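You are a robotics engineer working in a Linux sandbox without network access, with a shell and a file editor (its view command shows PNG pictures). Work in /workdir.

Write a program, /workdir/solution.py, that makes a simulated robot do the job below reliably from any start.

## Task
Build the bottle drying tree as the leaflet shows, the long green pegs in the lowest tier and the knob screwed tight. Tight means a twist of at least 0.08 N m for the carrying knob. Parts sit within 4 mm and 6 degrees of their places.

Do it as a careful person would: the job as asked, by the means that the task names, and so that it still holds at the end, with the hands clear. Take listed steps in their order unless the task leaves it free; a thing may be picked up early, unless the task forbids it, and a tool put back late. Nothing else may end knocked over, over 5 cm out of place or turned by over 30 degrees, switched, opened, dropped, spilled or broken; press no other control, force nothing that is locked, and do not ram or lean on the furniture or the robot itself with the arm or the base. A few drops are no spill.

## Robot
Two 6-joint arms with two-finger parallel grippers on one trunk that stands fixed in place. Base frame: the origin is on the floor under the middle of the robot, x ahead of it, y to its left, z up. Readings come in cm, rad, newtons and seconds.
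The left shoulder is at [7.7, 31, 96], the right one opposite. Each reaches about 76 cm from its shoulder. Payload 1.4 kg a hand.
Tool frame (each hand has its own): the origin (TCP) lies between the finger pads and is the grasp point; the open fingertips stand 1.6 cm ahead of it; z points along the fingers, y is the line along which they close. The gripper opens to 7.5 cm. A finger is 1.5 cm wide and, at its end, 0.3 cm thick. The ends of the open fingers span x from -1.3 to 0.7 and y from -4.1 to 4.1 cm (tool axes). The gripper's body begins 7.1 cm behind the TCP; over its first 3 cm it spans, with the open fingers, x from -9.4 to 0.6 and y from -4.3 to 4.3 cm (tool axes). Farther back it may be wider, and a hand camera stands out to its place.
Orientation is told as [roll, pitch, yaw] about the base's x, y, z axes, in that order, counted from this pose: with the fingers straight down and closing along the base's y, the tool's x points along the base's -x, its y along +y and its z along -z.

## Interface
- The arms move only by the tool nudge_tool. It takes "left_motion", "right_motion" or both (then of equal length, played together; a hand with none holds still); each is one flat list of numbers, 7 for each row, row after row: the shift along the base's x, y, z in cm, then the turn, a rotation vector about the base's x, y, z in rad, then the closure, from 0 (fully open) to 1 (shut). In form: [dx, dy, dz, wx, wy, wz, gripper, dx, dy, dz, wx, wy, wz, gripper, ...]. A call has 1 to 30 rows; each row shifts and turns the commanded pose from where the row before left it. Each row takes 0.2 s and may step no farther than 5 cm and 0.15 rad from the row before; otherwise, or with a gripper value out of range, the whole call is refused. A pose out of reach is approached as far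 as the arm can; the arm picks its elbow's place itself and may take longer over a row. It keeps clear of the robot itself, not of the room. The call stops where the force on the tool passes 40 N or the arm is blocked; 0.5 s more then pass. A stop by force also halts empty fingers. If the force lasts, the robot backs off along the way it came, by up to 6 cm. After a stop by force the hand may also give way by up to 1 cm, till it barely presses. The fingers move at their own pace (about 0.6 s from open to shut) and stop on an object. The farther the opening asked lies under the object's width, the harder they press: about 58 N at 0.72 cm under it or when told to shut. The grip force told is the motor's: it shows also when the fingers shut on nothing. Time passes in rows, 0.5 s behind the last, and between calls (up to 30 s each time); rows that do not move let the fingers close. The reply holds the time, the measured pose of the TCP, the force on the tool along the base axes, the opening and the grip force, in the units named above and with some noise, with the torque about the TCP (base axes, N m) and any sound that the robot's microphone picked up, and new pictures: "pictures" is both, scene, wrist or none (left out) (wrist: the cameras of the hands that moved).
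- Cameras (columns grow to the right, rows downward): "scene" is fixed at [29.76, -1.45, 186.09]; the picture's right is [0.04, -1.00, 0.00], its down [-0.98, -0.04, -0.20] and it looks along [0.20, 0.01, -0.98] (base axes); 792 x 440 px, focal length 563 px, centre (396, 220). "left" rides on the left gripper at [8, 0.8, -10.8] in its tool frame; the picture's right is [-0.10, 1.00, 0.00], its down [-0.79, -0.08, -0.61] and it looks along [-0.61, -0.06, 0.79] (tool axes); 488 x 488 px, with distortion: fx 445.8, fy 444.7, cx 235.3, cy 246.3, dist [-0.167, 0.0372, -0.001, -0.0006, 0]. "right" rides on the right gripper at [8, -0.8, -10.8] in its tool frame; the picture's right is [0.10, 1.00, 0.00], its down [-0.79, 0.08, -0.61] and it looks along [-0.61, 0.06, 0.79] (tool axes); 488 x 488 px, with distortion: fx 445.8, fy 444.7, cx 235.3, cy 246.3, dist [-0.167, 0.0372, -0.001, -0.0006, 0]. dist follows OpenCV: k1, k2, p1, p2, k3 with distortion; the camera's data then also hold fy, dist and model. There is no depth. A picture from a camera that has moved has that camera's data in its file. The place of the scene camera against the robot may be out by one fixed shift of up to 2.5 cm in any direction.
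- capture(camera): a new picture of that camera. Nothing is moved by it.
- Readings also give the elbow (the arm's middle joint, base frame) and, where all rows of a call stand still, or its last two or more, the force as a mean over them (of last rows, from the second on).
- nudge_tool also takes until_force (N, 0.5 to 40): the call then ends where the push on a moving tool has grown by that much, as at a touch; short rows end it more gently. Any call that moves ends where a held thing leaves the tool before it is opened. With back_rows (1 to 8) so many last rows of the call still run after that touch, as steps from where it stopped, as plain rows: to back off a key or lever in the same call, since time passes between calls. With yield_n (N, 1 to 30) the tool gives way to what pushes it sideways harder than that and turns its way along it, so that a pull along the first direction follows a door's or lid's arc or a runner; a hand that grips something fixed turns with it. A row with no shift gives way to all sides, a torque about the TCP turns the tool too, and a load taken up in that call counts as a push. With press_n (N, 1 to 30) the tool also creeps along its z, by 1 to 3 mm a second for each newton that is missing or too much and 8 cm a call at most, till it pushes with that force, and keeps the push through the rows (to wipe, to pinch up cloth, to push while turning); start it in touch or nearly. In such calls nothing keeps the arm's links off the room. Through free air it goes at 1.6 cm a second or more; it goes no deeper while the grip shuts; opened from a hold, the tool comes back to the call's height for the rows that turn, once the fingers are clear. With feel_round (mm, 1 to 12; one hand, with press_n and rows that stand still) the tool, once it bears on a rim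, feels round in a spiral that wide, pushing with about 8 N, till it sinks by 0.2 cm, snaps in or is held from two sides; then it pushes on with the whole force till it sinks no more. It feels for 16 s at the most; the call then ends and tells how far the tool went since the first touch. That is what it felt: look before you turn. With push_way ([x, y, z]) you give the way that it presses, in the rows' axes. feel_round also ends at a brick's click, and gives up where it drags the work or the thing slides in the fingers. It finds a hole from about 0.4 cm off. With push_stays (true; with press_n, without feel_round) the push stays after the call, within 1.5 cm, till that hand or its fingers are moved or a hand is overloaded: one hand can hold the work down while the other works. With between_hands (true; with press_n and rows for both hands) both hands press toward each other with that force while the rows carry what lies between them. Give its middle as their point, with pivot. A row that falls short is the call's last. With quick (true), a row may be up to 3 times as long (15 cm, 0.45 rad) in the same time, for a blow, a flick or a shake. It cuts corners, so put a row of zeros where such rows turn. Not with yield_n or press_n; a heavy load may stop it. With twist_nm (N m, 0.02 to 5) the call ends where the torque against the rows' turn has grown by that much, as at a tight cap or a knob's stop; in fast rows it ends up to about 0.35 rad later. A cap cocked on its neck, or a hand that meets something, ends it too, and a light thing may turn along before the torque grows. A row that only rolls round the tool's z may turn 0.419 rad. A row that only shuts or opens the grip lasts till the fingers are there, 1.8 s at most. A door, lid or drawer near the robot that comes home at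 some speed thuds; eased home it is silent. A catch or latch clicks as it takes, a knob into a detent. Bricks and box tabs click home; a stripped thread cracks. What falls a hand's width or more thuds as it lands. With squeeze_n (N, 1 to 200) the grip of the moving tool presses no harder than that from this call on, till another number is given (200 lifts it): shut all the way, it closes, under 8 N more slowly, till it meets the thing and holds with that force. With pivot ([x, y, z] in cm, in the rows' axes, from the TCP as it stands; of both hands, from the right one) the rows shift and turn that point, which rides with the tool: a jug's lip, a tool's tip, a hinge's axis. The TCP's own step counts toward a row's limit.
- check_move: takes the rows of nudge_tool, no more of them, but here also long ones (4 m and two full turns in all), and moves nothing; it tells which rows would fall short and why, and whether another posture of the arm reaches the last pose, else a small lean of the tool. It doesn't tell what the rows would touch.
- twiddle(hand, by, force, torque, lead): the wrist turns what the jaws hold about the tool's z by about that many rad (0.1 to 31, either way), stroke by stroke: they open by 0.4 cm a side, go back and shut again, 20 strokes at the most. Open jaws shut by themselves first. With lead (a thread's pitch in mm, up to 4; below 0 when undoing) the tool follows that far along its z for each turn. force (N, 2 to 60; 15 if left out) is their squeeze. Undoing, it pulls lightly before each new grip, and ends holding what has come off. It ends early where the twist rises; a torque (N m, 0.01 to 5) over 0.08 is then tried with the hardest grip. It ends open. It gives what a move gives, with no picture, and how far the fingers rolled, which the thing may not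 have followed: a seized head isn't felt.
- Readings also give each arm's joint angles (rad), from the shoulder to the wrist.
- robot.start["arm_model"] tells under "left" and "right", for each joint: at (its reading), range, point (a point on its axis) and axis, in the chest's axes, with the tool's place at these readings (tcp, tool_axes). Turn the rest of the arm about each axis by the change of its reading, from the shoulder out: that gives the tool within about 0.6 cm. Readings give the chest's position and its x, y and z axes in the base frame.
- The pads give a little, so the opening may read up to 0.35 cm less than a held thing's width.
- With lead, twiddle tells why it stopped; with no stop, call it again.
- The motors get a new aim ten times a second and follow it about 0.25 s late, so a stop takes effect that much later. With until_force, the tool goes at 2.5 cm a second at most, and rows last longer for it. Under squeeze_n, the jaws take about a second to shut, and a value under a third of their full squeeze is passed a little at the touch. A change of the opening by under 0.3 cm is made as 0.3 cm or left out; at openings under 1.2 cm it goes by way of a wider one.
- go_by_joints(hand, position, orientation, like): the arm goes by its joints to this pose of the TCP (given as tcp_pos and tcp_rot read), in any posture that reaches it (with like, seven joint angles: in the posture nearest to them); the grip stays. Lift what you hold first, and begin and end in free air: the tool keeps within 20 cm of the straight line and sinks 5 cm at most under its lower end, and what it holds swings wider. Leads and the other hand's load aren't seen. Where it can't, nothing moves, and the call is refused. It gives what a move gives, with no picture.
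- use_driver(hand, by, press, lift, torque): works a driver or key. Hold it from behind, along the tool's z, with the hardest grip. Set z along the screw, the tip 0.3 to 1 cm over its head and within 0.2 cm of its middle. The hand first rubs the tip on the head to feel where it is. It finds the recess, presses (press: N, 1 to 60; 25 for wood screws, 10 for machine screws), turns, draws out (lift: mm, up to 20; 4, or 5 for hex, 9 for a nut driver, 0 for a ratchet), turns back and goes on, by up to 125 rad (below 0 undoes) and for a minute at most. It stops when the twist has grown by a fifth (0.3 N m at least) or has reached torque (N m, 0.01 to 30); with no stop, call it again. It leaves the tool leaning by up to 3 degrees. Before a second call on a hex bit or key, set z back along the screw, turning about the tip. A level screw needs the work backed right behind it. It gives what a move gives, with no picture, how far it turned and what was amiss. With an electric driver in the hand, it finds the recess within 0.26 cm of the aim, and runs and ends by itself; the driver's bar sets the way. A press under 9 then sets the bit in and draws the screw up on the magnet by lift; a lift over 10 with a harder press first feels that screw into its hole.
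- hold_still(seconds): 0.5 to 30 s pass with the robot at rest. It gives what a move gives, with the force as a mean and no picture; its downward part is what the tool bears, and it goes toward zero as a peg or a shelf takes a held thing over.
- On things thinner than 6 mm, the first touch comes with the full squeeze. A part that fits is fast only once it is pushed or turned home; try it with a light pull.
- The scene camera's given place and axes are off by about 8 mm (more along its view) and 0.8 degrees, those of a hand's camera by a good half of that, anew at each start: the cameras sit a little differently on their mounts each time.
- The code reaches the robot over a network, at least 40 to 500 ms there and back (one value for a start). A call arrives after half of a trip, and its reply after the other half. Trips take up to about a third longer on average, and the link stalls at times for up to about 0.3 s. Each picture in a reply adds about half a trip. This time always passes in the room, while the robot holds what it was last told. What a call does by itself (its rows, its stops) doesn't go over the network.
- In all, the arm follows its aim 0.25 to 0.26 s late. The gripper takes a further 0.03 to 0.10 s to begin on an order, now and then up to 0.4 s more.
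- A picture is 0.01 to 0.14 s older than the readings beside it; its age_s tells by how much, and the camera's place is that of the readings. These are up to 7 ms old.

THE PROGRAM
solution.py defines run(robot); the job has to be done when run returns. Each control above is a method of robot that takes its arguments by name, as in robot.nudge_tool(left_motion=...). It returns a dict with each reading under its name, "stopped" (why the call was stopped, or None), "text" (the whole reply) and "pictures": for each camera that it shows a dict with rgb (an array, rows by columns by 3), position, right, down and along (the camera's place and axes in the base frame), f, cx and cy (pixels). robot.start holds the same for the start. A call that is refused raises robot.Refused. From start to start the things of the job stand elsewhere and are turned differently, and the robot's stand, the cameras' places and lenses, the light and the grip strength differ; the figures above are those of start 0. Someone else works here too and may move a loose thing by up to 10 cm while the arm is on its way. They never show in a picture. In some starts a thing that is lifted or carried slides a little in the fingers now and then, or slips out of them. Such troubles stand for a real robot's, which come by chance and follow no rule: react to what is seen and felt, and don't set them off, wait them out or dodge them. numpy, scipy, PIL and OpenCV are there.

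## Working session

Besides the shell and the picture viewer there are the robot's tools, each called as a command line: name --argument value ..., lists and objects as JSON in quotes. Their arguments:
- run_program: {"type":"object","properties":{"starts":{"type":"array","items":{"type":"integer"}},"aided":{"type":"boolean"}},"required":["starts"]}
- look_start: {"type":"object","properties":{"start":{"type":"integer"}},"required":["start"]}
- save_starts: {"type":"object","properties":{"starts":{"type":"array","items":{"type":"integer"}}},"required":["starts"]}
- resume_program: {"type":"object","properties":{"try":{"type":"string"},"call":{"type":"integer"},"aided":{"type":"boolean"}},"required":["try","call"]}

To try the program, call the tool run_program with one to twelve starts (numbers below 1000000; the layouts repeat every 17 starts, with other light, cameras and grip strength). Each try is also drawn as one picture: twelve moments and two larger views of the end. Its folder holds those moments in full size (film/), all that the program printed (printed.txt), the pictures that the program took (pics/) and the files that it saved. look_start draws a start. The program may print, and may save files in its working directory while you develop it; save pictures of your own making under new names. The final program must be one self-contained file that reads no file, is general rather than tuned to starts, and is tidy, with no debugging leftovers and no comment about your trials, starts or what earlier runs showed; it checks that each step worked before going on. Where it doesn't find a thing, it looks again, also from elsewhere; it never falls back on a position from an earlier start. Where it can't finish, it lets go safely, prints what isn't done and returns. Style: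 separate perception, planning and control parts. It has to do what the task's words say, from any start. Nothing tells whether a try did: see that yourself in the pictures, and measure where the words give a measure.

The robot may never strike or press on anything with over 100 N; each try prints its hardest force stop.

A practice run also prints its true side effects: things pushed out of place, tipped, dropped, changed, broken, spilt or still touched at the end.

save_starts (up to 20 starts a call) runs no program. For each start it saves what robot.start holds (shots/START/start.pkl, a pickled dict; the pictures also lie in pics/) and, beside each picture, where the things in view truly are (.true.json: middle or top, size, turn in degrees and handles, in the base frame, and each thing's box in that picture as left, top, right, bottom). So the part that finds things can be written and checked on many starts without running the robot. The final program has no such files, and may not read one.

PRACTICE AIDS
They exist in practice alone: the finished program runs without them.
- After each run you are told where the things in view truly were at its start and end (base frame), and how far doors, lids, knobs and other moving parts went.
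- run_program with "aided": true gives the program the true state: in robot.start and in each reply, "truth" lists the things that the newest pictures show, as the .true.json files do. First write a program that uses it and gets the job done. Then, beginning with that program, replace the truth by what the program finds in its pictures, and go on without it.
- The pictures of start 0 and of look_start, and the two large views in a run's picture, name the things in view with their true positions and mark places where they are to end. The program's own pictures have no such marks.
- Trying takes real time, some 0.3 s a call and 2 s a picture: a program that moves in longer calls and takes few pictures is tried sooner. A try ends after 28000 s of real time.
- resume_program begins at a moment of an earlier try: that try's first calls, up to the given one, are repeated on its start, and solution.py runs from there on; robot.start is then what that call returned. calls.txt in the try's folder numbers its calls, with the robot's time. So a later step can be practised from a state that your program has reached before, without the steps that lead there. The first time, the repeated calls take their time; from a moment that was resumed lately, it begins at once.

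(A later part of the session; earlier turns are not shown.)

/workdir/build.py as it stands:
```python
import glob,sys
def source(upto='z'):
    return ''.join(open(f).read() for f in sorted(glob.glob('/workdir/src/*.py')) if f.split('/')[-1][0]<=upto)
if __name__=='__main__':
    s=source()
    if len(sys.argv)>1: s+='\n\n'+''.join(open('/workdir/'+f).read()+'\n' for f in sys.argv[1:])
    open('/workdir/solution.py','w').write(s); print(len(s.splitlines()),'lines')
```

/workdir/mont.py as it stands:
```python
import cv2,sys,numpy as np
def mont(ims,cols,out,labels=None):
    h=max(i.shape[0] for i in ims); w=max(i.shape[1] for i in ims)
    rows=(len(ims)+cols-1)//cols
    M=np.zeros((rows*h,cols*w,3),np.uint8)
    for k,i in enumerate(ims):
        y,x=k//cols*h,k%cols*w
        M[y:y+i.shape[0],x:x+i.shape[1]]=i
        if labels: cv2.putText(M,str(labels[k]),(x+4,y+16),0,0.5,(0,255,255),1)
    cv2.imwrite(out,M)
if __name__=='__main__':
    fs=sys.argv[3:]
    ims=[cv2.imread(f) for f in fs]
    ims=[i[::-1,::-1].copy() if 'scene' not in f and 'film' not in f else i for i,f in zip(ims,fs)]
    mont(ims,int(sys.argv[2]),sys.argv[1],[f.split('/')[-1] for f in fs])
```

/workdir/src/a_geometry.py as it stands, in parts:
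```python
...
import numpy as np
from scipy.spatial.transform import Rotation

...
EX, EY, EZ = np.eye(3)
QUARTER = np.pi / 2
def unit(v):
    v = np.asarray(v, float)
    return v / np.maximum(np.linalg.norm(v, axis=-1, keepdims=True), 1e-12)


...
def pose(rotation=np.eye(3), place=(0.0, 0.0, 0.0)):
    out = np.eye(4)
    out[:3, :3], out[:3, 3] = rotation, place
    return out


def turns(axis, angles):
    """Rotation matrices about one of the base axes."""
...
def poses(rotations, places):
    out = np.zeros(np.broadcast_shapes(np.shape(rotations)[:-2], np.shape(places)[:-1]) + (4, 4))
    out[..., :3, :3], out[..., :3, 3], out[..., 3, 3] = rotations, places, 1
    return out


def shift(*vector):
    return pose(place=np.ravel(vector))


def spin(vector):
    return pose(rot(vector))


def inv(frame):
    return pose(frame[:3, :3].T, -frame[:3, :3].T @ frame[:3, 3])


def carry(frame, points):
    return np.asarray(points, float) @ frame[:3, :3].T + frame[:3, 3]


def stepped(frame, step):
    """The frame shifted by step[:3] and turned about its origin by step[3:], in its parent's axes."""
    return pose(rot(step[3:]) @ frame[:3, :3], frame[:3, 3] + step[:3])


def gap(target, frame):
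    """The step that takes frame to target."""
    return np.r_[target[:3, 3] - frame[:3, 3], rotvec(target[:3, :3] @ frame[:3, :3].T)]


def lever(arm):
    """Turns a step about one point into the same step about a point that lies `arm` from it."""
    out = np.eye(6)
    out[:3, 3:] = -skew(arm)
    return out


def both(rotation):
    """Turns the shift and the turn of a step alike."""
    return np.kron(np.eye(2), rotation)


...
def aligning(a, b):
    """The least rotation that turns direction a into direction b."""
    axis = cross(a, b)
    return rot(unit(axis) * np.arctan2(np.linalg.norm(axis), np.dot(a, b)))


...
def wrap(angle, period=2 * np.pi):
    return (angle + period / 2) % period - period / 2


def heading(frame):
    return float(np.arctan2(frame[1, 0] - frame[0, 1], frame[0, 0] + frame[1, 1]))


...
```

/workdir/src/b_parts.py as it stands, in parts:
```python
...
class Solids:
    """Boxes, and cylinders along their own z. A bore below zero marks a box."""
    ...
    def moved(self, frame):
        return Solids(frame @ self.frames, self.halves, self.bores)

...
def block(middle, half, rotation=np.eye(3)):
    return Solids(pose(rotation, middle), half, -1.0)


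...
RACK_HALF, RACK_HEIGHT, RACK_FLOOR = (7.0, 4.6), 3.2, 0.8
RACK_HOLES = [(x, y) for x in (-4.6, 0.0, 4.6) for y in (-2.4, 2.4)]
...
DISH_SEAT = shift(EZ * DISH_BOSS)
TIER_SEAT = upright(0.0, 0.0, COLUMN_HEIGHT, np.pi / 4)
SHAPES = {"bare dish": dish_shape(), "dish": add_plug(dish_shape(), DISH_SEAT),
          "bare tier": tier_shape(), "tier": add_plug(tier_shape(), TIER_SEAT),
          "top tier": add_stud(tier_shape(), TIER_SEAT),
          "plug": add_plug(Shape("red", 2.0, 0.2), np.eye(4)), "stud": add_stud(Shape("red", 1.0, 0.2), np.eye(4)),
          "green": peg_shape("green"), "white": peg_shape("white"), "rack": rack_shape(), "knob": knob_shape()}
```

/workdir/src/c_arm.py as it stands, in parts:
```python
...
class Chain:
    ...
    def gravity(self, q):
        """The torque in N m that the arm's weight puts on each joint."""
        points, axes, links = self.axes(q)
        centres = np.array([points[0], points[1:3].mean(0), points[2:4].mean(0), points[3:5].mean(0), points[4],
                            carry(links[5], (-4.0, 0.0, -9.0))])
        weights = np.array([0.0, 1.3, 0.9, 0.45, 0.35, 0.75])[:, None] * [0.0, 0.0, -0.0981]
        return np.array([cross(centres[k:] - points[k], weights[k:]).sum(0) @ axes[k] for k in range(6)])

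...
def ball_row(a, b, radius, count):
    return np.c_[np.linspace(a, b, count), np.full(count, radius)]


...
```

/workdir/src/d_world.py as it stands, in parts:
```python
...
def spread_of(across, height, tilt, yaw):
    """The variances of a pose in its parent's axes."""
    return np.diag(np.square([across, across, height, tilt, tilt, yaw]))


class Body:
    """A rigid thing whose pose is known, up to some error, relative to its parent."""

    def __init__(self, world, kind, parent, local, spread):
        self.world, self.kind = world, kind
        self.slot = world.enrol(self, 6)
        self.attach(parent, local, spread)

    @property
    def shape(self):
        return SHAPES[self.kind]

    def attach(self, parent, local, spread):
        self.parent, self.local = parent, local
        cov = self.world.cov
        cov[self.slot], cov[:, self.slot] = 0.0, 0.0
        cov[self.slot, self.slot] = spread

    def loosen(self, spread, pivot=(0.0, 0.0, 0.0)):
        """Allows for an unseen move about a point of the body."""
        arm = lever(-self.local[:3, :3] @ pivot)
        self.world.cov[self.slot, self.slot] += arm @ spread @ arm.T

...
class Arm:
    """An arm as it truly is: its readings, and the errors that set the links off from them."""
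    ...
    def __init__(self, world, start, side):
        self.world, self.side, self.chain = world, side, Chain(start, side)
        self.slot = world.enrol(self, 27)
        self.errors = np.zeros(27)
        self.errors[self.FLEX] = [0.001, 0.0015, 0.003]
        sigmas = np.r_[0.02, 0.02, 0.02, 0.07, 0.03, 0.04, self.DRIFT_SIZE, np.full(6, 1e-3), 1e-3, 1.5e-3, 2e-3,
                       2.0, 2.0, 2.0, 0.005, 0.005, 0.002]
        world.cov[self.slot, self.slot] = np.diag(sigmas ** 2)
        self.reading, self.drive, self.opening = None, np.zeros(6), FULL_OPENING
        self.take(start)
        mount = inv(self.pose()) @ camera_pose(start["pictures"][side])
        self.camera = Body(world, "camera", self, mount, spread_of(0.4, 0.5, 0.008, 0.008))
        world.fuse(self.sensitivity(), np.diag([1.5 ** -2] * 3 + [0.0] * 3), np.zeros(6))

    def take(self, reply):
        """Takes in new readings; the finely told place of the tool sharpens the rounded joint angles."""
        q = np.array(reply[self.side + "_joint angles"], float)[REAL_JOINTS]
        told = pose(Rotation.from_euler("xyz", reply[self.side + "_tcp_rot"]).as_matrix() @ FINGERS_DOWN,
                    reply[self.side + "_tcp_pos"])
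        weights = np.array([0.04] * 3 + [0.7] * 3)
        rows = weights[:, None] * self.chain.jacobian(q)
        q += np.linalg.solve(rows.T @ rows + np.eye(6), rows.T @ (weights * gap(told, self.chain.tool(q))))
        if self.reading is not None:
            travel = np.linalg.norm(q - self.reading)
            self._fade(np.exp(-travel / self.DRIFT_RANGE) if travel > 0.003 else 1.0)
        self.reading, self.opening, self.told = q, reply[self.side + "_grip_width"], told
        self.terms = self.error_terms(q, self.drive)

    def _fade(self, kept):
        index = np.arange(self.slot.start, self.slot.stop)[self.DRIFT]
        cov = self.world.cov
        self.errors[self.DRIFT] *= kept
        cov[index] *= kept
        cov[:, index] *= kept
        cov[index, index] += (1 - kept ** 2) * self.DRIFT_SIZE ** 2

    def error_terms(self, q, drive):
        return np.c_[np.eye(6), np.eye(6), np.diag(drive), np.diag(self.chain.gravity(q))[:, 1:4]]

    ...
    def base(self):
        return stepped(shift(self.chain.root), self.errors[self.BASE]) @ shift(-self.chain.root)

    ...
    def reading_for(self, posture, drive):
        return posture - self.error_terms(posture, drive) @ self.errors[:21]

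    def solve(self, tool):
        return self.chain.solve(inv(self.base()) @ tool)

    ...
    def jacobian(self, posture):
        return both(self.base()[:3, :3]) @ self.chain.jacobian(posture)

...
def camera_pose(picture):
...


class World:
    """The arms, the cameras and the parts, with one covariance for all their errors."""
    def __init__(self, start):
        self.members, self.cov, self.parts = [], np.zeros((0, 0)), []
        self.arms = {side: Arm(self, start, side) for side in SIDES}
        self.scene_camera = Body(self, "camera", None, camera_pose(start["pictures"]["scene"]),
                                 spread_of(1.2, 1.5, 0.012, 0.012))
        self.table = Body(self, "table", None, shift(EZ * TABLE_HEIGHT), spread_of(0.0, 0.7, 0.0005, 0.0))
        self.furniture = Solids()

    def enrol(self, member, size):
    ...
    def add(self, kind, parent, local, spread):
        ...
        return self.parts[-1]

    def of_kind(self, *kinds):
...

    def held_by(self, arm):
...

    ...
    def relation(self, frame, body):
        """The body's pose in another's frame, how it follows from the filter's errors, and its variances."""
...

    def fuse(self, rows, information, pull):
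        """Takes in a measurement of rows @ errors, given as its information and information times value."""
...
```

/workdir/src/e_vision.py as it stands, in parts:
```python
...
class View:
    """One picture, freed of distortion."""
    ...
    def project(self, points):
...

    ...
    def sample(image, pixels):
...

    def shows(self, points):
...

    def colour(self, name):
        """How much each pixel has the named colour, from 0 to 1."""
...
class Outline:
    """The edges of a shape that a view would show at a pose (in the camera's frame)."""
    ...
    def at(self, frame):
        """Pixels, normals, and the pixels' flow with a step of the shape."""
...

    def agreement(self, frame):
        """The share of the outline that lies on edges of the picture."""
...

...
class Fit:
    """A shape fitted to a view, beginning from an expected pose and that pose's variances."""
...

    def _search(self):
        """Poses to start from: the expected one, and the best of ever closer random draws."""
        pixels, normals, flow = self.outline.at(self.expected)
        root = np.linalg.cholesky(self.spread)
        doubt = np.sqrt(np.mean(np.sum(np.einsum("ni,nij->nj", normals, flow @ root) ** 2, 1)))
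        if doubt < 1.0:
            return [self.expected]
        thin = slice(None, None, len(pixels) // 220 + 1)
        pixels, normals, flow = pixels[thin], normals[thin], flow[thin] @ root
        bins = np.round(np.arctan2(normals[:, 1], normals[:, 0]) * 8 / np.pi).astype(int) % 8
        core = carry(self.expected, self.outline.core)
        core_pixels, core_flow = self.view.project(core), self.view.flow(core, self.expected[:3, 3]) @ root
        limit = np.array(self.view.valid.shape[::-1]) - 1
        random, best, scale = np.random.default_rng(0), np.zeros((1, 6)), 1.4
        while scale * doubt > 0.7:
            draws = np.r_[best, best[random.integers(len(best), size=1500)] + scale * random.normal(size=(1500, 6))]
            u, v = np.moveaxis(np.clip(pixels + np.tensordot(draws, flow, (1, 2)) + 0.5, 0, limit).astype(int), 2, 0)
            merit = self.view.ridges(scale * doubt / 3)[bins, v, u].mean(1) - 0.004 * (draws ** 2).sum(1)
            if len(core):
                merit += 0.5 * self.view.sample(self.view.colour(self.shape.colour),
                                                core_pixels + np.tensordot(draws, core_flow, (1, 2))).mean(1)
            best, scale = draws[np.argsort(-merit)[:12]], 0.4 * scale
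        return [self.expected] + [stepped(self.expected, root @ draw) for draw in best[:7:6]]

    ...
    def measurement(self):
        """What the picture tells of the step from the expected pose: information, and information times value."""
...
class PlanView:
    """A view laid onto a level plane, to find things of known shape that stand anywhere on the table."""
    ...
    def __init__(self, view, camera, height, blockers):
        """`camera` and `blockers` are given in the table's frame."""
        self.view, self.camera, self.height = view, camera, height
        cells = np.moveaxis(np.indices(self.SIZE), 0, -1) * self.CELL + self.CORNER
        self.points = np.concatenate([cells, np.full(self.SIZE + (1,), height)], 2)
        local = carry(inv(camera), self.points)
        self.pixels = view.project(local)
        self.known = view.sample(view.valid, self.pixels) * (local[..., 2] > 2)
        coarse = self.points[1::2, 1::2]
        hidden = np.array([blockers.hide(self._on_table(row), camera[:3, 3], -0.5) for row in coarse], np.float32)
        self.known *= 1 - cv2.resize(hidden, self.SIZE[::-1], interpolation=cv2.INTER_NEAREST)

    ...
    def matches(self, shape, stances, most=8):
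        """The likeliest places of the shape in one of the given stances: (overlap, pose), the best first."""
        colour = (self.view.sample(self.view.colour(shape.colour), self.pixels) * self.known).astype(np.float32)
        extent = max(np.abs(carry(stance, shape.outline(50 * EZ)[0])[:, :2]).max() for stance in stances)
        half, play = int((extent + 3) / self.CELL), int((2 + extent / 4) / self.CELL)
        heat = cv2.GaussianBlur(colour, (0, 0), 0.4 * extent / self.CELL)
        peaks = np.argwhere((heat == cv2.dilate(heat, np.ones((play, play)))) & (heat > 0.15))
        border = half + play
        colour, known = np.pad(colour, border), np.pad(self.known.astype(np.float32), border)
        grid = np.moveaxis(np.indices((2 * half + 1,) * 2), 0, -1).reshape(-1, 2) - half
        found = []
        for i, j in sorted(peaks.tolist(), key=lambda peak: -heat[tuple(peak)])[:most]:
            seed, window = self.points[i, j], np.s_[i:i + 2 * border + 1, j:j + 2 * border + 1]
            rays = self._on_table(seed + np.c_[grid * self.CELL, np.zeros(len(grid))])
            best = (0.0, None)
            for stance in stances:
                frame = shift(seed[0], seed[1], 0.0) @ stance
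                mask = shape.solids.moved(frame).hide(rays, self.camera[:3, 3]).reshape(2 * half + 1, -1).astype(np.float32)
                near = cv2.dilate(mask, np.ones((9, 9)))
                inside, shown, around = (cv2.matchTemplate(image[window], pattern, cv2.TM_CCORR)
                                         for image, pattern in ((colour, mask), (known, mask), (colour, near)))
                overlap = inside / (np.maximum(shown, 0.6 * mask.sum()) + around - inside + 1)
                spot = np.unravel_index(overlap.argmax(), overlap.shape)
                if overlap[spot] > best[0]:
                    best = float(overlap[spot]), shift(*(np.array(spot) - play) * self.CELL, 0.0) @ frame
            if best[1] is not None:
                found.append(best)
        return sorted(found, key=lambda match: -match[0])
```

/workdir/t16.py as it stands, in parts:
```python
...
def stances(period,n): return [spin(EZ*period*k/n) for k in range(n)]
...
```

```bash
cd /workdir && python3 - <<'E'
s=open('src/e_vision.py').read()
s=s.replace('''        peaks = np.argwhere((heat == cv2.dilate(heat, np.ones((play, play)))) & (heat > 0.15))
''','''        tops = (heat == cv2.dilate(heat, np.ones((play, play)))) & (heat > 0.15) & self.within
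        peaks = cv2.connectedComponentsWithStats(tops.astype(np.uint8))[3][1:, ::-1].astype(int)
''')
s=s.replace('''        local = carry(inv(camera), self.points)
''','''        self.within = (np.hypot(cells[..., 0], np.maximum(np.abs(cells[..., 1]) - 30, 0)) < 92) & (np.abs(cells[..., 1]) < 64)
        local = carry(inv(camera), self.points)
''')
s=s.replace("near = cv2.dilate(mask, np.ones((9, 9)))","near = cv2.dilate(mask, np.ones((13, 13)))")
s+='''

class Sight:
    """A picture with the camera that took it. It is good until something moves."""

    def __init__(self, world, camera, picture):
        self.world, self.camera, self.view = world, camera, View(picture)
        self.fits = {}

    def blockers(self, frame, without=()):
        """Everything that may hide a part, in the given frame."""
        solids = self.world.solids(without)
        for arm in self.world.arms.values():
            solids += arm.solids(with_camera=arm.camera is not self.camera)
        return solids.moved(inv(frame))

    def fit(self, part, kind=None):
        expected, _, spread = self.world.relation(self.camera, part)
        return Fit(self.view, SHAPES[kind or part.kind], expected, spread, self.blockers(self.camera.pose(), [part]))

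    def measure(self, part):
        """Fits the part and, if it is seen where it may be, takes that in. Tells whether it was."""
        fit = self.fits[part] = self.fit(part)
        if fit.sound:
            self.world.fuse(self.world.relation(self.camera, part)[1], *fit.measurement())
        return fit.sound

    def misses(self, part):
        """Whether the part should have been in plain view, but was not found there."""
        return self.fits[part].share > 0.45 and not self.fits[part].sound

    def search(self, kind, stances, without=()):
        """Poses on the table at which the picture shows such a part, the surest first."""
        shape, table = SHAPES[kind], self.world.table.pose()
        camera, blockers = inv(table) @ self.camera.pose(), self.blockers(table, without)
        height = np.mean(carry(stances[0], shape.core)[:, 2])
        axes = both(camera[:3, :3].T)
        spread = axes @ spread_of(0.6, 1.0, 0.015, 0.15 if len(stances) > 1 else 0.001) @ axes.T
        found = []
        for overlap, frame in PlanView(self.view, camera, height, blockers).matches(shape, stances):
            if overlap > 0.5 and all(np.linalg.norm(frame[:3, 3] - other[:3, 3]) > shape.girth / 2 for _, other in found):
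                fit = Fit(self.view, shape, inv(camera) @ frame, spread, blockers.moved(inv(camera)))
                if fit.quality > 0.5 and overlap + fit.quality > 1.25:
                    found.append((overlap + fit.quality, frame))
        return [frame for _, frame in sorted(found, key=lambda match: -match[0])]
'''
s=s.replace('''    def _search(self):''','''    @property
    def sound(self):
        return self.share > 0.15 and self.quality > 0.45 and self.tint > 0.3 and self.surprise < 40

    def _search(self):''')
open('src/e_vision.py','w').write(s)
s=open('src/d_world.py').read()
s=s.replace('''        mount = inv(self.pose()) @ camera_pose(start["pictures"][side])
        self.camera = Body(world, "camera", self, mount, spread_of(0.4, 0.5, 0.008, 0.008))''','''        self.mount = inv(self.chain.tool(self.reading)) @ camera_pose(start["pictures"][side])
        self.camera = Body(world, "camera", self, self.mount, spread_of(0.4, 0.5, 0.008, 0.008))''')
s=s.replace('''        if self.reading is not None:
            travel = np.linalg.norm(q - self.reading)
            self._fade(np.exp(-travel / self.DRIFT_RANGE) if travel > 0.003 else 1.0)
        self.reading, self.opening, self.told = q, reply[self.side + "_grip_width"], told
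        self.terms = self.error_terms(q, self.drive)
''','''        self.opening = reply[self.side + "_grip_width"]
        self._moved_to(q)

    def take_camera(self, picture):
        """Takes in the readings that the place of the hand's camera stands for."""
        self._moved_to(self.chain.solve(camera_pose(picture) @ inv(self.mount)))

    def _moved_to(self, q):
        if self.reading is not None and np.linalg.norm(q - self.reading) > 0.003:
            self._fade(np.exp(-np.linalg.norm(q - self.reading) / self.DRIFT_RANGE))
        self.reading, self.terms = q, self.error_terms(q, self.drive)
''')
s=s.replace("spread_of(1.2, 1.5, 0.012, 0.012)","spread_of(1.5, 1.8, 0.012, 0.012)")
s=s.replace('''        self.furniture = Solids()
''','''        self.furniture = block((70.0, 0.0, -2.0), (45.0, 110.0, 2.0)) + block((-8.0, 0.0, 0.0), (20.0, 24.0, 19.0))
''')
open('src/d_world.py','w').write(s)
E
cat > src/g_planning.py <<'E'


# =============================================================================
# Planning: clearance, routes, grasps and viewpoints
# =============================================================================

PARKED = np.array([-0.7, 0.0, 1.5, 1.3, QUARTER, 0.0])
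ROUTE_MARGIN = 2.5
JOINT_REACH = np.array([60.0, 65.0, 45.0, 28.0, 20.0, 15.0])


def balls_of(solids):
    """Balls that stand in for a part's solids."""
    rows = []
    for frame, half in zip(solids.frames, solids.halves):
        end = frame[:3, 2] * max(half[2] - 0.6 * half[0], 0.0)
        rows.append(ball_row(frame[:3, 3] - end, frame[:3, 3] + end, half[0], int(2 * half[2] / max(half[0], 1.0)) + 1))
    return np.vstack(rows)


class Room:
    """The free room of one arm, with the fingers open so far and with what they hold."""

    def __init__(self, world, arm, opening, without=(), loaded=True):
        self.arm, load = arm, world.held_by(arm)
        other = next(each for each in world.arms.values() if each is not arm)
        self.obstacles = world.solids([load, *without]) + world.furniture.moved(world.table.pose()) + other.solids()
        finger = FINGER_BALLS + [0.0, opening / 2, 0.0, 0.0]
        self.balls = dict(LINK_BALLS)
        self.balls[5] = np.vstack([finger, finger * [1, -1, 1, 1], PALM_BALLS,
                                   [*carry(arm.camera.local, -1.4 * EZ), 1.8]])
        if load is not None and loaded:
            self.balls[5] = np.r_[self.balls[5], balls_of(load.shape.solids.moved(load.local))]
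        self.radii = np.concatenate([balls[:, 3] for balls in self.balls.values()])

    def slack(self, postures):
        """How far the postures stay from the ends of the joints' ranges and from a straight elbow or wrist."""
        chain, offset = self.arm.chain, self.arm.errors[Arm.OFFSET]
        low = np.maximum(chain.low + np.maximum(offset, 0) + 0.05, [-1.3, -0.9, 0.52, -9.0, 0.3, -9.0])
        high = np.minimum(chain.high + np.minimum(offset, 0) - 0.05, [1.6, 9.0, 2.75, 9.0, np.pi - 0.3, 9.0])
        return np.minimum(postures - low, high - postures).min(-1)

    def clearance(self, postures):
        links = self.arm.base() @ np.array(self.arm.chain.links(postures))
        centres = np.concatenate([self.balls[k][:, :3] @ links[k, :, :3, :3].swapaxes(1, 2) + links[k, :, None, :3, 3]
                                  for k in self.balls], 1)
        hand = len(self.balls[5])
        upper = (centres[:, -hand:] - links[1, :, None, :3, 3]) @ links[1, :, :3, :3]
        upper[..., 2] -= np.clip(upper[..., 2], -8.0, UPPER_ARM)
        own = np.linalg.norm(upper, axis=2) - self.radii[-hand:] - 5.0
        return np.minimum(self.obstacles.clearance(centres, self.radii).min(1), own.min(1))

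    def costs(self, tools, least):
        """For runs of tool poses (n x k x 4 x 4): how awkward each run is; infinite where it can't be made."""
        postures = self.arm.solve(tools)
        slack = self.slack(postures).min(1)
        costs = np.full(len(tools), np.inf)
        fine = np.flatnonzero(slack > 0)
        if len(fine):
            gaps = self.clearance(postures[fine].reshape(-1, 6)).reshape(len(fine), -1).min(1)
            last = postures[fine, -1]
            ease = 0.5 * (last[:, 4] - QUARTER) ** 2 + 0.15 * last[:, 5] ** 2 + 1.5 * np.exp(-slack[fine] / 0.12)
            costs[fine] = np.where(gaps > least, ease + 2.0 * np.exp(-np.maximum(gaps - least, 0) / 0.6), np.inf)
        return costs

    def route(self, goal):
        """Postures that lead from where the arm is to the goal, straight in the joints from each to the next."""
        ends = np.array([self.arm.posture(), goal])
        end_gaps = self.clearance(ends)

        def free(a, b):
            between = np.linspace(a, b, int(np.abs(b - a) @ JOINT_REACH / 1.5) + 2)
            away = np.linalg.norm((between[:, None] - ends) * JOINT_REACH, axis=2)
            needed = np.minimum((end_gaps - 0.3 + 0.15 * away).min(1), ROUTE_MARGIN)
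            return (self.clearance(between) > needed).all()

        if free(*ends):
            return [goal]
        random, tools = np.random.default_rng(1), self.arm.tool(ends)
        lifted = [shift(EZ * up) @ tool @ shift(-EZ * back) for tool in tools
                  for up in (0.0, 4.0, 9.0, 16.0) for back in (0.0, 4.0, 9.0, 16.0) if up + back]
        drawn = np.linspace(*ends, 120) + random.normal(size=(120, 6)) * [0.25, 0.3, 0.3, 0.3, 0.3, 0.4] - [0, 0.2, 0, 0, 0, 0]
        nodes = np.r_[self.arm.solve(np.array(lifted)), drawn, [PARKED]]
        nodes = nodes[self.slack(nodes) > 0]
        nodes = np.r_[ends, nodes[self.clearance(nodes) > min(ROUTE_MARGIN, end_gaps.min() + 0.5)]]
        lengths = np.linalg.norm((nodes[:, None] - nodes) * JOINT_REACH, axis=2) + 8.0
        checked = set()
        for _ in range(400):
            before = dijkstra(lengths, indices=1, return_predecessors=True)[1]
            path = [0]
            while path[-1] > 1 or len(path) == 1:
                path.append(before[path[-1]])
            if path[-1] != 1:
                break
            for a, b in zip(path, path[1:]):
                if (a, b) not in checked and not free(nodes[a], nodes[b]):
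                    lengths[a, b] = lengths[b, a] = np.inf
                    break
                checked.add((a, b))
            else:
                return list(nodes[path[1:]])
        return None


def grasps_round(height, pitches, count):
    """Tool poses (pitch x turn x 4 x 4) that grip a shape across its z, coming down on it at a slant."""
    around = turns(2, np.arange(count) * 2 * np.pi / count)
    return poses(around @ (turns(1, -np.asarray(pitches)) @ FINGERS_DOWN)[:, None], EZ * height)


def runs_to(tools, backs=(), lifts=()):
    """For each tool pose: itself drawn back along its fingers, itself moved by the lifts, and itself."""
    tools = tools.reshape(-1, 4, 4)
    return np.stack([tools @ shift(-EZ * back) for back in backs] + [shift(lift) @ tools for lift in lifts] + [tools], 1)


def viewpoints(world, arm, target, distances, elevations, rolls=(0.0, -0.5, 0.5, -1.0, 1.0)):
    """Postures from which the hand's camera has the target clear of the fingers, their costs and the eye's places."""
    mount = arm.camera.local
    ray = mount[:3, :3] @ unit([0.0, -0.27, 1.0])
    azimuth, elevation, roll, distance = (grid.ravel() for grid in np.meshgrid(
        np.arange(24) * np.pi / 12, np.radians(elevations), rolls, distances))
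    sights = turns(2, azimuth) @ turns(1, elevation - QUARTER)
    eyes = target + sights[:, :, 2] * distance[:, None]
    rotations = sights @ turns(2, roll) @ FINGERS_DOWN @ aligning(ray, EZ)
    tools = poses(rotations, eyes - rotations @ mount[:3, 3])
    costs = Room(world, arm, arm.opening).costs(tools[:, None], ROUTE_MARGIN + 0.5)
    fine = np.isfinite(costs)
    return arm.solve(tools[fine]), costs[fine], eyes[fine]
E
sed -i 's/^from scipy.spatial.transform import Rotation/from scipy.sparse.csgraph import dijkstra\nfrom scipy.spatial.transform import Rotation/' src/a_geometry.py
cat > src/h_control.py <<'E'


# =============================================================================
# Control: moving soft joints exactly, in spite of their friction
# =============================================================================

class Trouble(Exception):
    """A step that did not work out."""


class Friction:
    """How far the aim of each joint has to lead the joint for it to move: a bias, and a band to either side."""

    def __init__(self, chain):
        self.chain = chain
        self.state = np.zeros((6, 2))
        self.cov = np.tile(np.diag([0.005, 0.003]) ** 2, (6, 1, 1))

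    def band(self, q):
        load = np.abs(self.chain.gravity(q))
        usual = np.array([4.0, 3.0, 3.0, 7.0, 9.0, 8.0]) + np.array([0.0, 1.2, 1.4, 4.0, 5.0, 0.0]) * load
        return np.maximum(usual * 1e-3 + self.state[:, 1], 0.001)

    def lead(self, q, ways):
        return self.state[:, 0] + ways * self.band(q)

    def learn(self, q, lead, ways, travel):
        """Takes in the leads at which the joints that were driven have come to rest."""
        self.cov += np.diag([0.004, 0.0025]) ** 2 * min(travel, 1.5) + np.diag([0.0006, 0.0006]) ** 2
        surprise = np.clip(lead - self.lead(q, ways), -0.012, 0.012)
        for k in np.flatnonzero(ways):
            row = np.array([1.0, ways[k]])
            gain = self.cov[k] @ row / (row @ self.cov[k] @ row + 0.0018 ** 2)
            self.state[k] += gain * surprise[k]
            self.cov[k] -= np.outer(gain, row @ self.cov[k])


class Hand:
    """Drives one arm along true postures."""

    ROW_SHIFT, ROW_TURN, CALL_ROWS = 4.5, 0.14, 30
    STEP_NOISE = 0.0018

    def __init__(self, rig, arm):
        self.rig, self.arm, self.side = rig, arm, arm.side
        self.aim = arm.chain.tool(arm.reading)
        self.friction = Friction(arm.chain)
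        self.closure, self.stopped = 0.0, None

    def lead(self):
        return self.arm.chain.solve(self.aim) - self.arm.reading

    def play(self, aims, **options):
        """Sends the aim through the given poses. Tells whether the robot went all the way."""
        rows, here = [], self.aim
        for aim in aims:
            step = gap(aim, here)
            count = int(max(np.linalg.norm(step[:3]) / self.ROW_SHIFT, np.linalg.norm(step[3:]) / self.ROW_TURN)) + 1
            rows += [step / count] * count
            here = aim
        for first in range(0, len(rows), self.CALL_ROWS):
            batch = rows[first:first + self.CALL_ROWS]
            motion = [float(value) for row in batch for value in (*row, self.closure)]
            reply = self.rig.call("nudge_tool", **{self.side + "_motion": motion}, **options)
            self.stopped = reply["stopped"]
            if self.stopped:
                self.aim = self.arm.chain.tool(self.arm.reading)
                return False
            for row in batch:
                self.aim = stepped(self.aim, row)
        return True

    def follow(self, postures, free=True, push=0.0):
        """Goes through postures that lie a row apart. `push` is added to the last ones' lead; `free` means no touch."""
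        arm = self.arm
        start, here, lead, drive = arm.reading, arm.posture(), self.lead(), arm.drive
        aims, last_ways = [], np.zeros(6)
        for posture, more in zip(postures, np.broadcast_to(push, (len(postures), 6))):
            ways = np.sign(posture - here) * (np.abs(posture - here) > 2e-5)
            turning = np.abs(np.where(ways != 0, self.friction.lead(here, ways), lead) - lead) > 0.008
            if turning.any() and np.abs(posture - here) @ JOINT_REACH < 3.0:
                aims.append(arm.reading_for(here, drive) + np.where(turning, self.friction.lead(here, 0.8 * ways), lead))
            drive, last_ways = np.where(ways != 0, ways, drive), np.where(ways != 0, ways, last_ways)
            lead = np.where(ways != 0, self.friction.lead(posture, ways), lead)
            aims.append(arm.reading_for(posture, drive) + lead + more)
            here = posture
        arm.drive = drive
        done = self.play(arm.chain.tool(np.array(aims + aims[-1:])))
        if done and free:
            self.friction.learn(arm.reading, self.lead(), last_ways, np.linalg.norm(arm.reading - start))
        return done

    def travel(self, route, pace=4.0):
        """Goes straight in the joints from posture to posture, easing in and out."""
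        postures, here = [], self.arm.posture()
        for there in route:
            count = int(np.linalg.norm((there - here) * JOINT_REACH) / pace * 1.15) + 2
            shares = np.linspace(0, 1, count + 1)[1:]
            shares = 0.5 * shares + 0.25 * (1 - np.cos(np.pi * shares))
            postures += [here + share * (there - here) for share in shares] + [there]
            here = there
        return self.follow(postures[:-1])

    def line(self, goal, pace, point=(0.0, 0.0, 0.0)):
        """Postures that take a point of the tool straight to where it is at the goal."""
        start = self.arm.pose() @ shift(point)
        step = gap(goal @ shift(point), start)
        count = int(max(np.linalg.norm(step[:3]), 15 * np.linalg.norm(step[3:])) / pace) + 1
        return self.arm.solve(np.array([stepped(start, step * (k + 1) / count) for k in range(count)]) @ shift(-np.array(point)))

    def glide(self, goal, pace=1.0, free=True):
        return self.follow(self.line(goal, pace), free)

    def settle(self, goal, frame=np.eye(4), within=(0.06, 0.06, 0.15, 0.015, 0.015, 0.02), tries=6):
        """Brings a frame that rides with the tool to where it is at the goal, moving only the joints that help.

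        `within` holds the errors, in that frame's axes, that count as one. Returns the error left, in that measure.
        """
        choices = np.indices((2,) * 6).reshape(6, -1).T
        for attempt in range(tries + 1):
            tool, posture = self.arm.pose(), self.arm.posture()
            here = tool @ frame
            scale = both(here[:3, :3].T) / np.array(within)[:, None]
            error = scale @ gap(goal @ frame, here)
            if np.linalg.norm(error) < 1.0 or attempt == tries:
                return np.linalg.norm(error)
            rows = scale @ lever(here[:3, 3] - tool[:3, 3]) @ self.arm.jacobian(posture)
            options = []
            for chosen in choices[1:]:
                step = np.linalg.solve((rows * chosen).T @ (rows * chosen) + np.eye(6) * 100, (rows * chosen).T @ error)
                options.append((np.sum((error - rows @ step) ** 2) + np.sum((rows * chosen * self.STEP_NOISE) ** 2), step))
            self.follow([posture + min(options, key=lambda option: option[0])[1]])

    def open_to(self, opening, **options):
        """Sets the fingers and returns the width at which they have come to rest."""
        self.closure = float(np.clip(1 - opening / FULL_OPENING, 0, 1))
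        self.play([self.aim] * 3, **options)
        return self.arm.opening


class Rig:
    """The robot's controls and cameras, with every reading passed on to the world."""

    def __init__(self, robot, world):
        self.robot, self.world, self.reply = robot, world, robot.start
        self.hands = {side: Hand(self, arm) for side, arm in world.arms.items()}

    def call(self, control, **arguments):
        self.reply = getattr(self.robot, control)(**arguments)
        for arm in self.world.arms.values():
            arm.take(self.reply)
        return self.reply

    def sight(self, name):
        picture = self.robot.capture(camera=name)["pictures"][name]
        if name == "scene":
            return Sight(self.world, self.world.scene_camera, picture)
        self.world.arms[name].take_camera(picture)
        return Sight(self.world, self.world.arms[name].camera, picture)
E
sed -i 's/^JOINT_REACH.*/&/' src/g_planning.py; python3 - <<'E'
import build
exec(build.source('h'))
E
```

```text
(no output)
```

```bash
cd /workdir && python3 - <<'E'
s=open('src/e_vision.py').read()
s=s.replace('''    def fit(self, part, kind=None):
        expected, _, spread = self.world.relation(self.camera, part)
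        return Fit(self.view, SHAPES[kind or part.kind], expected, spread, self.blockers(self.camera.pose(), [part]))

    def measure(self, part):
        """Fits the part and, if it is seen where it may be, takes that in. Tells whether it was."""
        fit = self.fits[part] = self.fit(part)
        if fit.sound:
            self.world.fuse(self.world.relation(self.camera, part)[1], *fit.measurement())
        return fit.sound
''','''    def measure(self, part, spread=None):
        """Fits the part and, if it is seen where it may be, takes that in. Tells whether it was."""
        expected, rows, usual = self.world.relation(self.camera, part)
        fit = self.fits[part] = Fit(self.view, part.shape, expected, usual if spread is None else spread,
                                    self.blockers(self.camera.pose(), [part]))
        if fit.sound:
            self.world.fuse(rows, *fit.measurement())
        return fit.sound

    def adopt(self, part, frame):
        """Takes a part to stand where a search has found it."""
        turning = part.kind not in ("bare dish", "knob")
        part.attach(self.world.table, frame, spread_of(4.0, 0.01, 0.002, 0.5 if turning else 0.001))
        self.measure(part, self._found_spread(turning))

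    def _found_spread(self, turning):
        axes = both(self.camera.pose()[:3, :3].T)
        return axes @ spread_of(0.6, 1.0, 0.015, 0.15 if turning else 0.001) @ axes.T

    def agreements(self, part, kind, places):
        """How well a detail of the given kind would lie on the picture's edges at places on a measured part."""
        frames = self.fits[part].frame @ np.array(places)
        blockers = self.blockers(self.camera.pose(), [part]) + part.shape.solids.moved(self.fits[part].frame @ shift(-0.1 * EZ))
        outlines = [Outline(self.view, SHAPES[kind], frame, blockers) for frame in frames]
        return np.array([outline.agreement(frame) * len(outline.points) / outline.whole
                         for outline, frame in zip(outlines, frames)])
''')
s=s.replace('''        axes = both(camera[:3, :3].T)
        spread = axes @ spread_of(0.6, 1.0, 0.015, 0.15 if len(stances) > 1 else 0.001) @ axes.T
        found = []
''','''        spread, found = self._found_spread(len(stances) > 1), []
''')
open('src/e_vision.py','w').write(s)
E
cat > src/f_stock.py <<'E'


# =============================================================================
# Perception 3: taking stock of the kit
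# =============================================================================

def stances(period, count):
    return [spin(EZ * period * k / count) for k in range(count)]


KIT = {"bare dish": (1, stances(0, 1)), "rack": (2, stances(np.pi, 15)),
       "bare tier": (3, stances(QUARTER, 6)), "knob": (1, stances(0, 1))}
FAMILY = {"dish": "bare dish", "tier": "bare tier", "top tier": "bare tier"}
PLUG_TURNS = np.arange(30) * QUARTER / 30


class Stock:
    """Finds the parts, and gathers from close views what tells them apart."""

    def __init__(self, world):
        self.world, self.evidence = world, {}

    def missing(self):
        return [kind for kind, (count, _) in KIT.items() if len(self.world.of_kind(kind)) < count]

    def gather(self, sight):
        """Adds the parts that a picture shows and that were not known yet."""
        for kind in self.missing():
            count, ways = KIT[kind]
            for frame in sight.search(kind, ways)[:count - len(self.world.of_kind(kind))]:
                part = self.world.add(kind, self.world.table, frame, np.zeros((6, 6)))
                sight.adopt(part, frame)
                if kind == "rack":
                    for hole in RACK_HOLES:
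                        self.world.add("peg", part, shift(*hole, RACK_FLOOR), spread_of(0.04, 0.02, 0.01, 0.0))

    def note(self, sight):
        """Adds up the signs of the plug's turn on the dish, of plug or stud on a tier, and of the pegs' colours."""
        for part, fit in sight.fits.items():
            weight = min(1.0, 30 / np.linalg.norm(fit.frame[:3, 3])) ** 2
            if fit.sound and part.kind == "bare dish":
                self._add(part, weight * sight.agreements(part, "plug", [DISH_SEAT @ spin(EZ * a) for a in PLUG_TURNS]))
            elif fit.sound and part.kind == "bare tier":
                self._add(part, weight * np.r_[[sight.agreements(part, kind, [TIER_SEAT])[0] for kind in ("stud", "plug")]])
            elif fit.sound and part.kind == "rack":
                for peg in self.world.parts:
                    if peg.kind == "peg" and peg.parent is part:
                        points = carry(fit.frame @ peg.local, SHAPES["green"].core[6:])
                        if sight.view.shows(points).all():
                            self._add(peg, np.array([sight.view.sample(sight.view.colour("green"), sight.view.project(points)).mean(), 1]))

    def _add(self, part, signs):
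        self.evidence[part] = self.evidence.get(part, 0) + signs

    def unclear(self):
        return [part for part in self.world.of_kind("bare dish", "bare tier", "peg") if part not in self.evidence]

    def conclude(self):
        world, evidence = self.world, self.evidence
        dish = world.of_kind("bare dish")[0]
        dish.kind, dish.local = "dish", dish.local @ spin(EZ * wrap(PLUG_TURNS[evidence[dish].argmax()], QUARTER))
        dish.loosen(spread_of(0.0, 0.0, 0.0, 0.05))
        tiers = sorted(world.of_kind("bare tier"), key=lambda tier: evidence[tier][0] / (evidence[tier].sum() + 1e-9))
        for tier, kind in zip(tiers, ("tier", "tier", "top tier")):
            tier.kind = kind
        pegs = sorted(world.of_kind("peg"), key=lambda peg: -evidence[peg][0] / evidence[peg][1])
        for rank, peg in enumerate(pegs):
            peg.kind = "green" if rank < 4 else "white"
E
sed -i 's/"green": peg_shape("green"), "white": peg_shape("white"), "rack": rack_shape(), "knob": knob_shape()}/"peg": peg_shape("green"), "green": peg_shape("green"), "white": peg_shape("white"),\n          "rack": rack_shape(), "knob": knob_shape()}/' src/b_parts.py
cat > src/i_job.py <<'E'


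# =============================================================================
# The job
# =============================================================================

UNSEEN_THINGS = block((68.0, 0.0, 7.0), (36.0, 60.0, 7.0))


class Job:
    def __init__(self, robot):
        self.world = World(robot.start)
        self.rig = Rig(robot, self.world)
        self.stock = Stock(self.world)
        self.hands = self.rig.hands

    # ----- moving and looking -----

    def go(self, hand, posture, without=()):
        route = Room(self.world, hand.arm, hand.arm.opening, without).route(posture)
        if route is None:
            raise Trouble(f"the {hand.side} arm has no free way")
        if not hand.travel(route):
            raise Trouble(f"the {hand.side} arm was stopped on its way: {hand.stopped}")

    def park(self, hand):
        if np.abs(hand.arm.posture() - PARKED).max() > 0.15:
            self.go(hand, PARKED)

    def other(self, hand):
        return next(each for each in self.hands.values() if each is not hand)

    def nearest_hand(self, part):
        return min(self.hands.values(), key=lambda hand: np.linalg.norm(part.pose()[:3, 3] - hand.arm.chain.root))

    def look(self, camera, parts=None):
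        """Takes a picture and measures the given parts in it, or else all but the pegs; the big ones first."""
        sight = self.rig.sight(camera)
        if parts is None:
            parts = sorted((part for part in self.world.parts if part.shape.girth > 2), key=lambda part: -part.shape.girth)
        for part in parts:
            sight.measure(part)
        return sight

    # ----- taking stock and learning the arms' errors -----

    def survey(self):
        world, furniture = self.world, self.world.furniture
        world.furniture = furniture + UNSEEN_THINGS
        for hand in self.hands.values():
            self.park(hand)
        self.stock.gather(self.rig.sight("scene"))
        if self.stock.missing():
            raise Trouble("not found: " + ", ".join(self.stock.missing()))
        dish = world.of_kind("bare dish")[0]
        for hand in self.hands.values():
            visited = []
            self.tour(hand, dish, 1, (40.0,), (50, 60), visited)
            self.tour(hand, dish, 5, (30.0, 38.0, 46.0), (35, 50, 65, 80), visited)
            for part in world.of_kind("rack", "bare tier", "knob"):
                if self.nearest_hand(part) is hand:
                    self.tour(hand, part, 1 if part.kind == "knob" else 2, (26.0, 30.0), (35, 45, 55), visited)
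            self.park(hand)
        self.stock.conclude()
        world.furniture = furniture

    def tour(self, hand, part, count, distances, elevations, visited):
        """Looks at a part from postures that are easy, yet unlike those visited."""
        for _ in range(count):
            postures, costs, _ = viewpoints(self.world, hand.arm, carry(part.pose(), 4 * EZ), distances, elevations)
            if not len(postures):
                return
            if visited:
                costs = costs - 1.5 * np.linalg.norm(postures[:, None] - visited, axis=2).min(1)
            visited.append(postures[costs.argmin()])
            self.go(hand, visited[-1])
            self.stock.note(self.look(hand.side))
E
cat > hooks.py <<'E'
# ---- development hooks (never part of the final program) ----
import pickle, json, os, time, sys
np.set_printoptions(precision=2, suppress=True, linewidth=170)
DEV = dict(calls=0, n=0, job=None, truth={}, verbose=1)
def _log(*a):
    with open('log.txt', 'a') as f: print(*a, file=f)
class Counted:
    def __init__(s, robot): s.r = robot; s.start = robot.start
    def __getattr__(s, name):
        f = getattr(s.r, name)
        def g(**kw):
            DEV['calls'] += 1
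            r = f(**kw)
            if r.get('truth'): DEV['truth'] = r['truth']
            if r.get('stopped'): _log('STOPPED', DEV['calls'], name, r['stopped'])
            if name != 'capture':
                extra = [l for l in r['text'].split('\n') if not l.startswith(('time_s', 'left', 'right', 'chest'))]
                if extra: _log('TEXT', DEV['calls'], name, extra)
            return r
        return g
def _name(p): return f"{p.kind.replace(' ','_')}{p.world.parts.index(p)}"
_measure = Sight.measure
def measure(self, part, spread=None):
    before = inv(self.camera.pose()) @ part.pose()
    ok = _measure(self, part, spread); f = self.fits[part]
    if f.share > 0:
        g = gap(f.frame, before)
        _log(f"   c{DEV['calls']} {_name(part):12s} {'ok ' if ok else 'BAD'} sh{f.share:.2f} q{f.quality:.2f} t{f.tint:.2f} s{f.surprise:.1f} mm{np.round(g[:3]*10,1)} deg{np.round(np.degrees(g[3:]),1)}")
        if not hasattr(self, 'marks'):
            self.marks = []; self.name = f"ov/{DEV['calls']:03d}"; os.makedirs('ov', exist_ok=True)
            cv2.imwrite(self.name + '.jpg', self.view.rgb[:, :, ::-1], [cv2.IMWRITE_JPEG_QUALITY, 92])
        self.marks.append((_name(part), ok, f.outline.at(f.frame)[0] if len(f.outline.points) else np.zeros((0, 2))))
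        pickle.dump(self.marks, open(self.name + '.pkl', 'wb'))
    return ok
Sight.measure = measure
def report(job):
    w = job.world
    for a in w.arms.values():
        sd = np.sqrt(np.diag(w.cov))[a.slot]
        _log(a.side, 'off', 1000 * a.errors[:6], 'sd', 1000 * sd[:6], '\n   lash', 1000 * a.errors[12:18], 'flex', 1000 * a.errors[18:21], 'base', a.errors[21:24], 'cam', gap(a.camera.local, a.mount) * [1, 1, 1, 1000, 1000, 1000])
    for p in w.parts:
        if p.kind not in ('green', 'white'): _log(_name(p), p.pose()[:3, 3], round(np.degrees(heading(p.pose())), 1))
    _log('table', w.table.local[2, 3])
def checkpoint(job, tag):
    robot, job.rig.robot = job.rig.robot, None
    reply, job.rig.reply = job.rig.reply, None
    class P(pickle.Pickler):
        def reducer_override(s, o):
            if isinstance(o, type) and globals().get(o.__name__) is o and o.__module__ == __name__: return eval, (f"__import__('builtins').CLASSES['{o.__name__}']",)
            return NotImplemented
    os.makedirs('ck', exist_ok=True)
    P(open(f"ck/{DEV['calls']}.pkl", 'wb')).dump(job); job.rig.robot, job.rig.reply = robot, reply
    _log(f"== CHECKPOINT {DEV['calls']} {tag} t={reply['time_s'] if reply else 0} cpu={time.process_time():.0f}")
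def restore(path, robot=None):
    import builtins
    builtins.CLASSES = globals()
    job = pickle.load(open(path, 'rb')); job.rig.robot = robot
    DEV['calls'] = int(os.path.basename(path)[:-4]); return job
E
cat > x1.py <<'E'
def run(robot):
    robot = Counted(robot); job = Job(robot)
    job.survey(); report(job); checkpoint(job, 'survey')
    for p, e in job.stock.evidence.items(): _log(_name(p), e if len(e) < 5 else np.round(e, 1))
E
cat > ov.py <<'E'
import sys,pickle,cv2,numpy as np
from mont import mont
def one(run,c,k=1,only=None,marks=True):
    im=cv2.imread(f'{run}/ov/{c:03d}.jpg'); M=pickle.load(open(f'{run}/ov/{c:03d}.pkl','rb')); hand=im.shape[0]==im.shape[1]
    im=(255*(im/255.)**0.75).astype(np.uint8); im=cv2.resize(im,None,fx=k,fy=k,interpolation=cv2.INTER_CUBIC); U=[]
    for n,ok,uv in M:
        if only and any(o in n for o in only): U.append(uv)
        for p in uv if marks else (): cv2.circle(im,tuple((((p+0.5)*k-0.5)*16).astype(int)),10 if k<2 else 14,(0,255,0) if ok else (255,128,0),-1,cv2.LINE_AA,4)
    if U:
        U=np.vstack(U); a=np.maximum((U.min(0)-15)*k,0).astype(int); b=((U.max(0)+15)*k).astype(int); im=im[a[1]:b[1],a[0]:b[0]]
    return im[::-1,::-1].copy() if hand else im
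if __name__=='__main__':
    import glob
    run=glob.glob('runs/'+sys.argv[1]+'*')[0]; k=float(sys.argv[2]); only=[a for a in sys.argv[3:] if not a.isdigit() and a!='-']; cs=[int(a) for a in sys.argv[3:] if a.isdigit()]
    ims=[one(run,c,k,only,'-' not in sys.argv) for c in cs]; mont(ims,max(1,min(len(ims),1650//max(i.shape[1] for i in ims))),'v/a.png',cs)
E
python3 build.py hooks.py x1.py && python3 -c "import solution"
```

```text
1478 lines
```

run_program --starts '[11]' --aided true

```text
start 11: the program ran to its end; ended at 147 s after 51 calls; force stops 0; side effects: none; picture: runs/006_start11/film.png
truly, at the start (base frame, cm): drip dish middle [48.7, 2.3, 76.7], turned 1.0 degrees; tree tier middle [67.5, 23.6, 78.7], turned -88.0 degrees; long bottle peg middle [53.6, -33.5, 81.3], turned -97.0 degrees; long bottle peg middle [54.2, -28.9, 81.3], turned -97.0 degrees; long bottle peg middle [44.7, 32.3, 81.3], turned -89.0 degrees; long bottle peg middle [44.9, 27.7, 81.3], turned -89.0 degrees; tree tier middle [56.1, 39.8, 78.7], turned 18.0 degrees; short bottle peg middle [48.8, -32.9, 79.5], turned -97.0 degrees; short bottle peg middle [49.4, -28.3, 79.5], turned -97.0 degrees; short bottle peg middle [49.9, -23.8, 79.5], turned -97.0 degrees; short bottle peg middle [54.7, -24.3, 79.5], turned -97.0 degrees; top tier middle [61.2, -45.8, 78.4], turned -9.0 degrees; short bottle peg middle [40.2, 22.9, 79.5], turned -89.0 degrees; short bottle peg middle [40.1, 27.5, 79.5], turned -89.0 degrees; short bottle peg middle [39.9, 32.1, 79.5], turned -89.0 degrees; short bottle peg middle [45.0, 23.1, 79.5], turned -89.0 degrees
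truly, at the end (base frame, cm): drip dish middle [48.7, 2.3, 76.7], turned 1.0 degrees; tree tier middle [67.5, 23.6, 78.7], turned -88.0 degrees; long bottle peg middle [53.6, -33.5, 81.3], turned -97.0 degrees; long bottle peg middle [54.2, -28.9, 81.3], turned -97.0 degrees; long bottle peg middle [44.7, 32.3, 81.3], turned -89.0 degrees; long bottle peg middle [44.9, 27.7, 81.3], turned -89.0 degrees; tree tier middle [56.1, 39.8, 78.7], turned 18.0 degrees; short bottle peg middle [48.8, -32.9, 79.5], turned -97.0 degrees; short bottle peg middle [49.4, -28.3, 79.5], turned -97.0 degrees; short bottle peg middle [49.9, -23.8, 79.5], turned -97.0 degrees; short bottle peg middle [54.7, -24.3, 79.5], turned -97.0 degrees; top tier middle [61.2, -45.8, 78.4], turned -9.0 degrees; short bottle peg middle [40.2, 22.9, 79.5], turned -89.0 degrees; short bottle peg middle [40.1, 27.5, 79.5], turned -89.0 degrees; short bottle peg middle [39.9, 32.1, 79.5], turned -89.0 degrees; short bottle peg middle [45.0, 23.1, 79.5], turned -89.0 degrees
solution.py:240: RuntimeWarning: divide by zero encountered in scalar divide
  lean = min(radius / np.linalg.norm(toward), 1.0)
```

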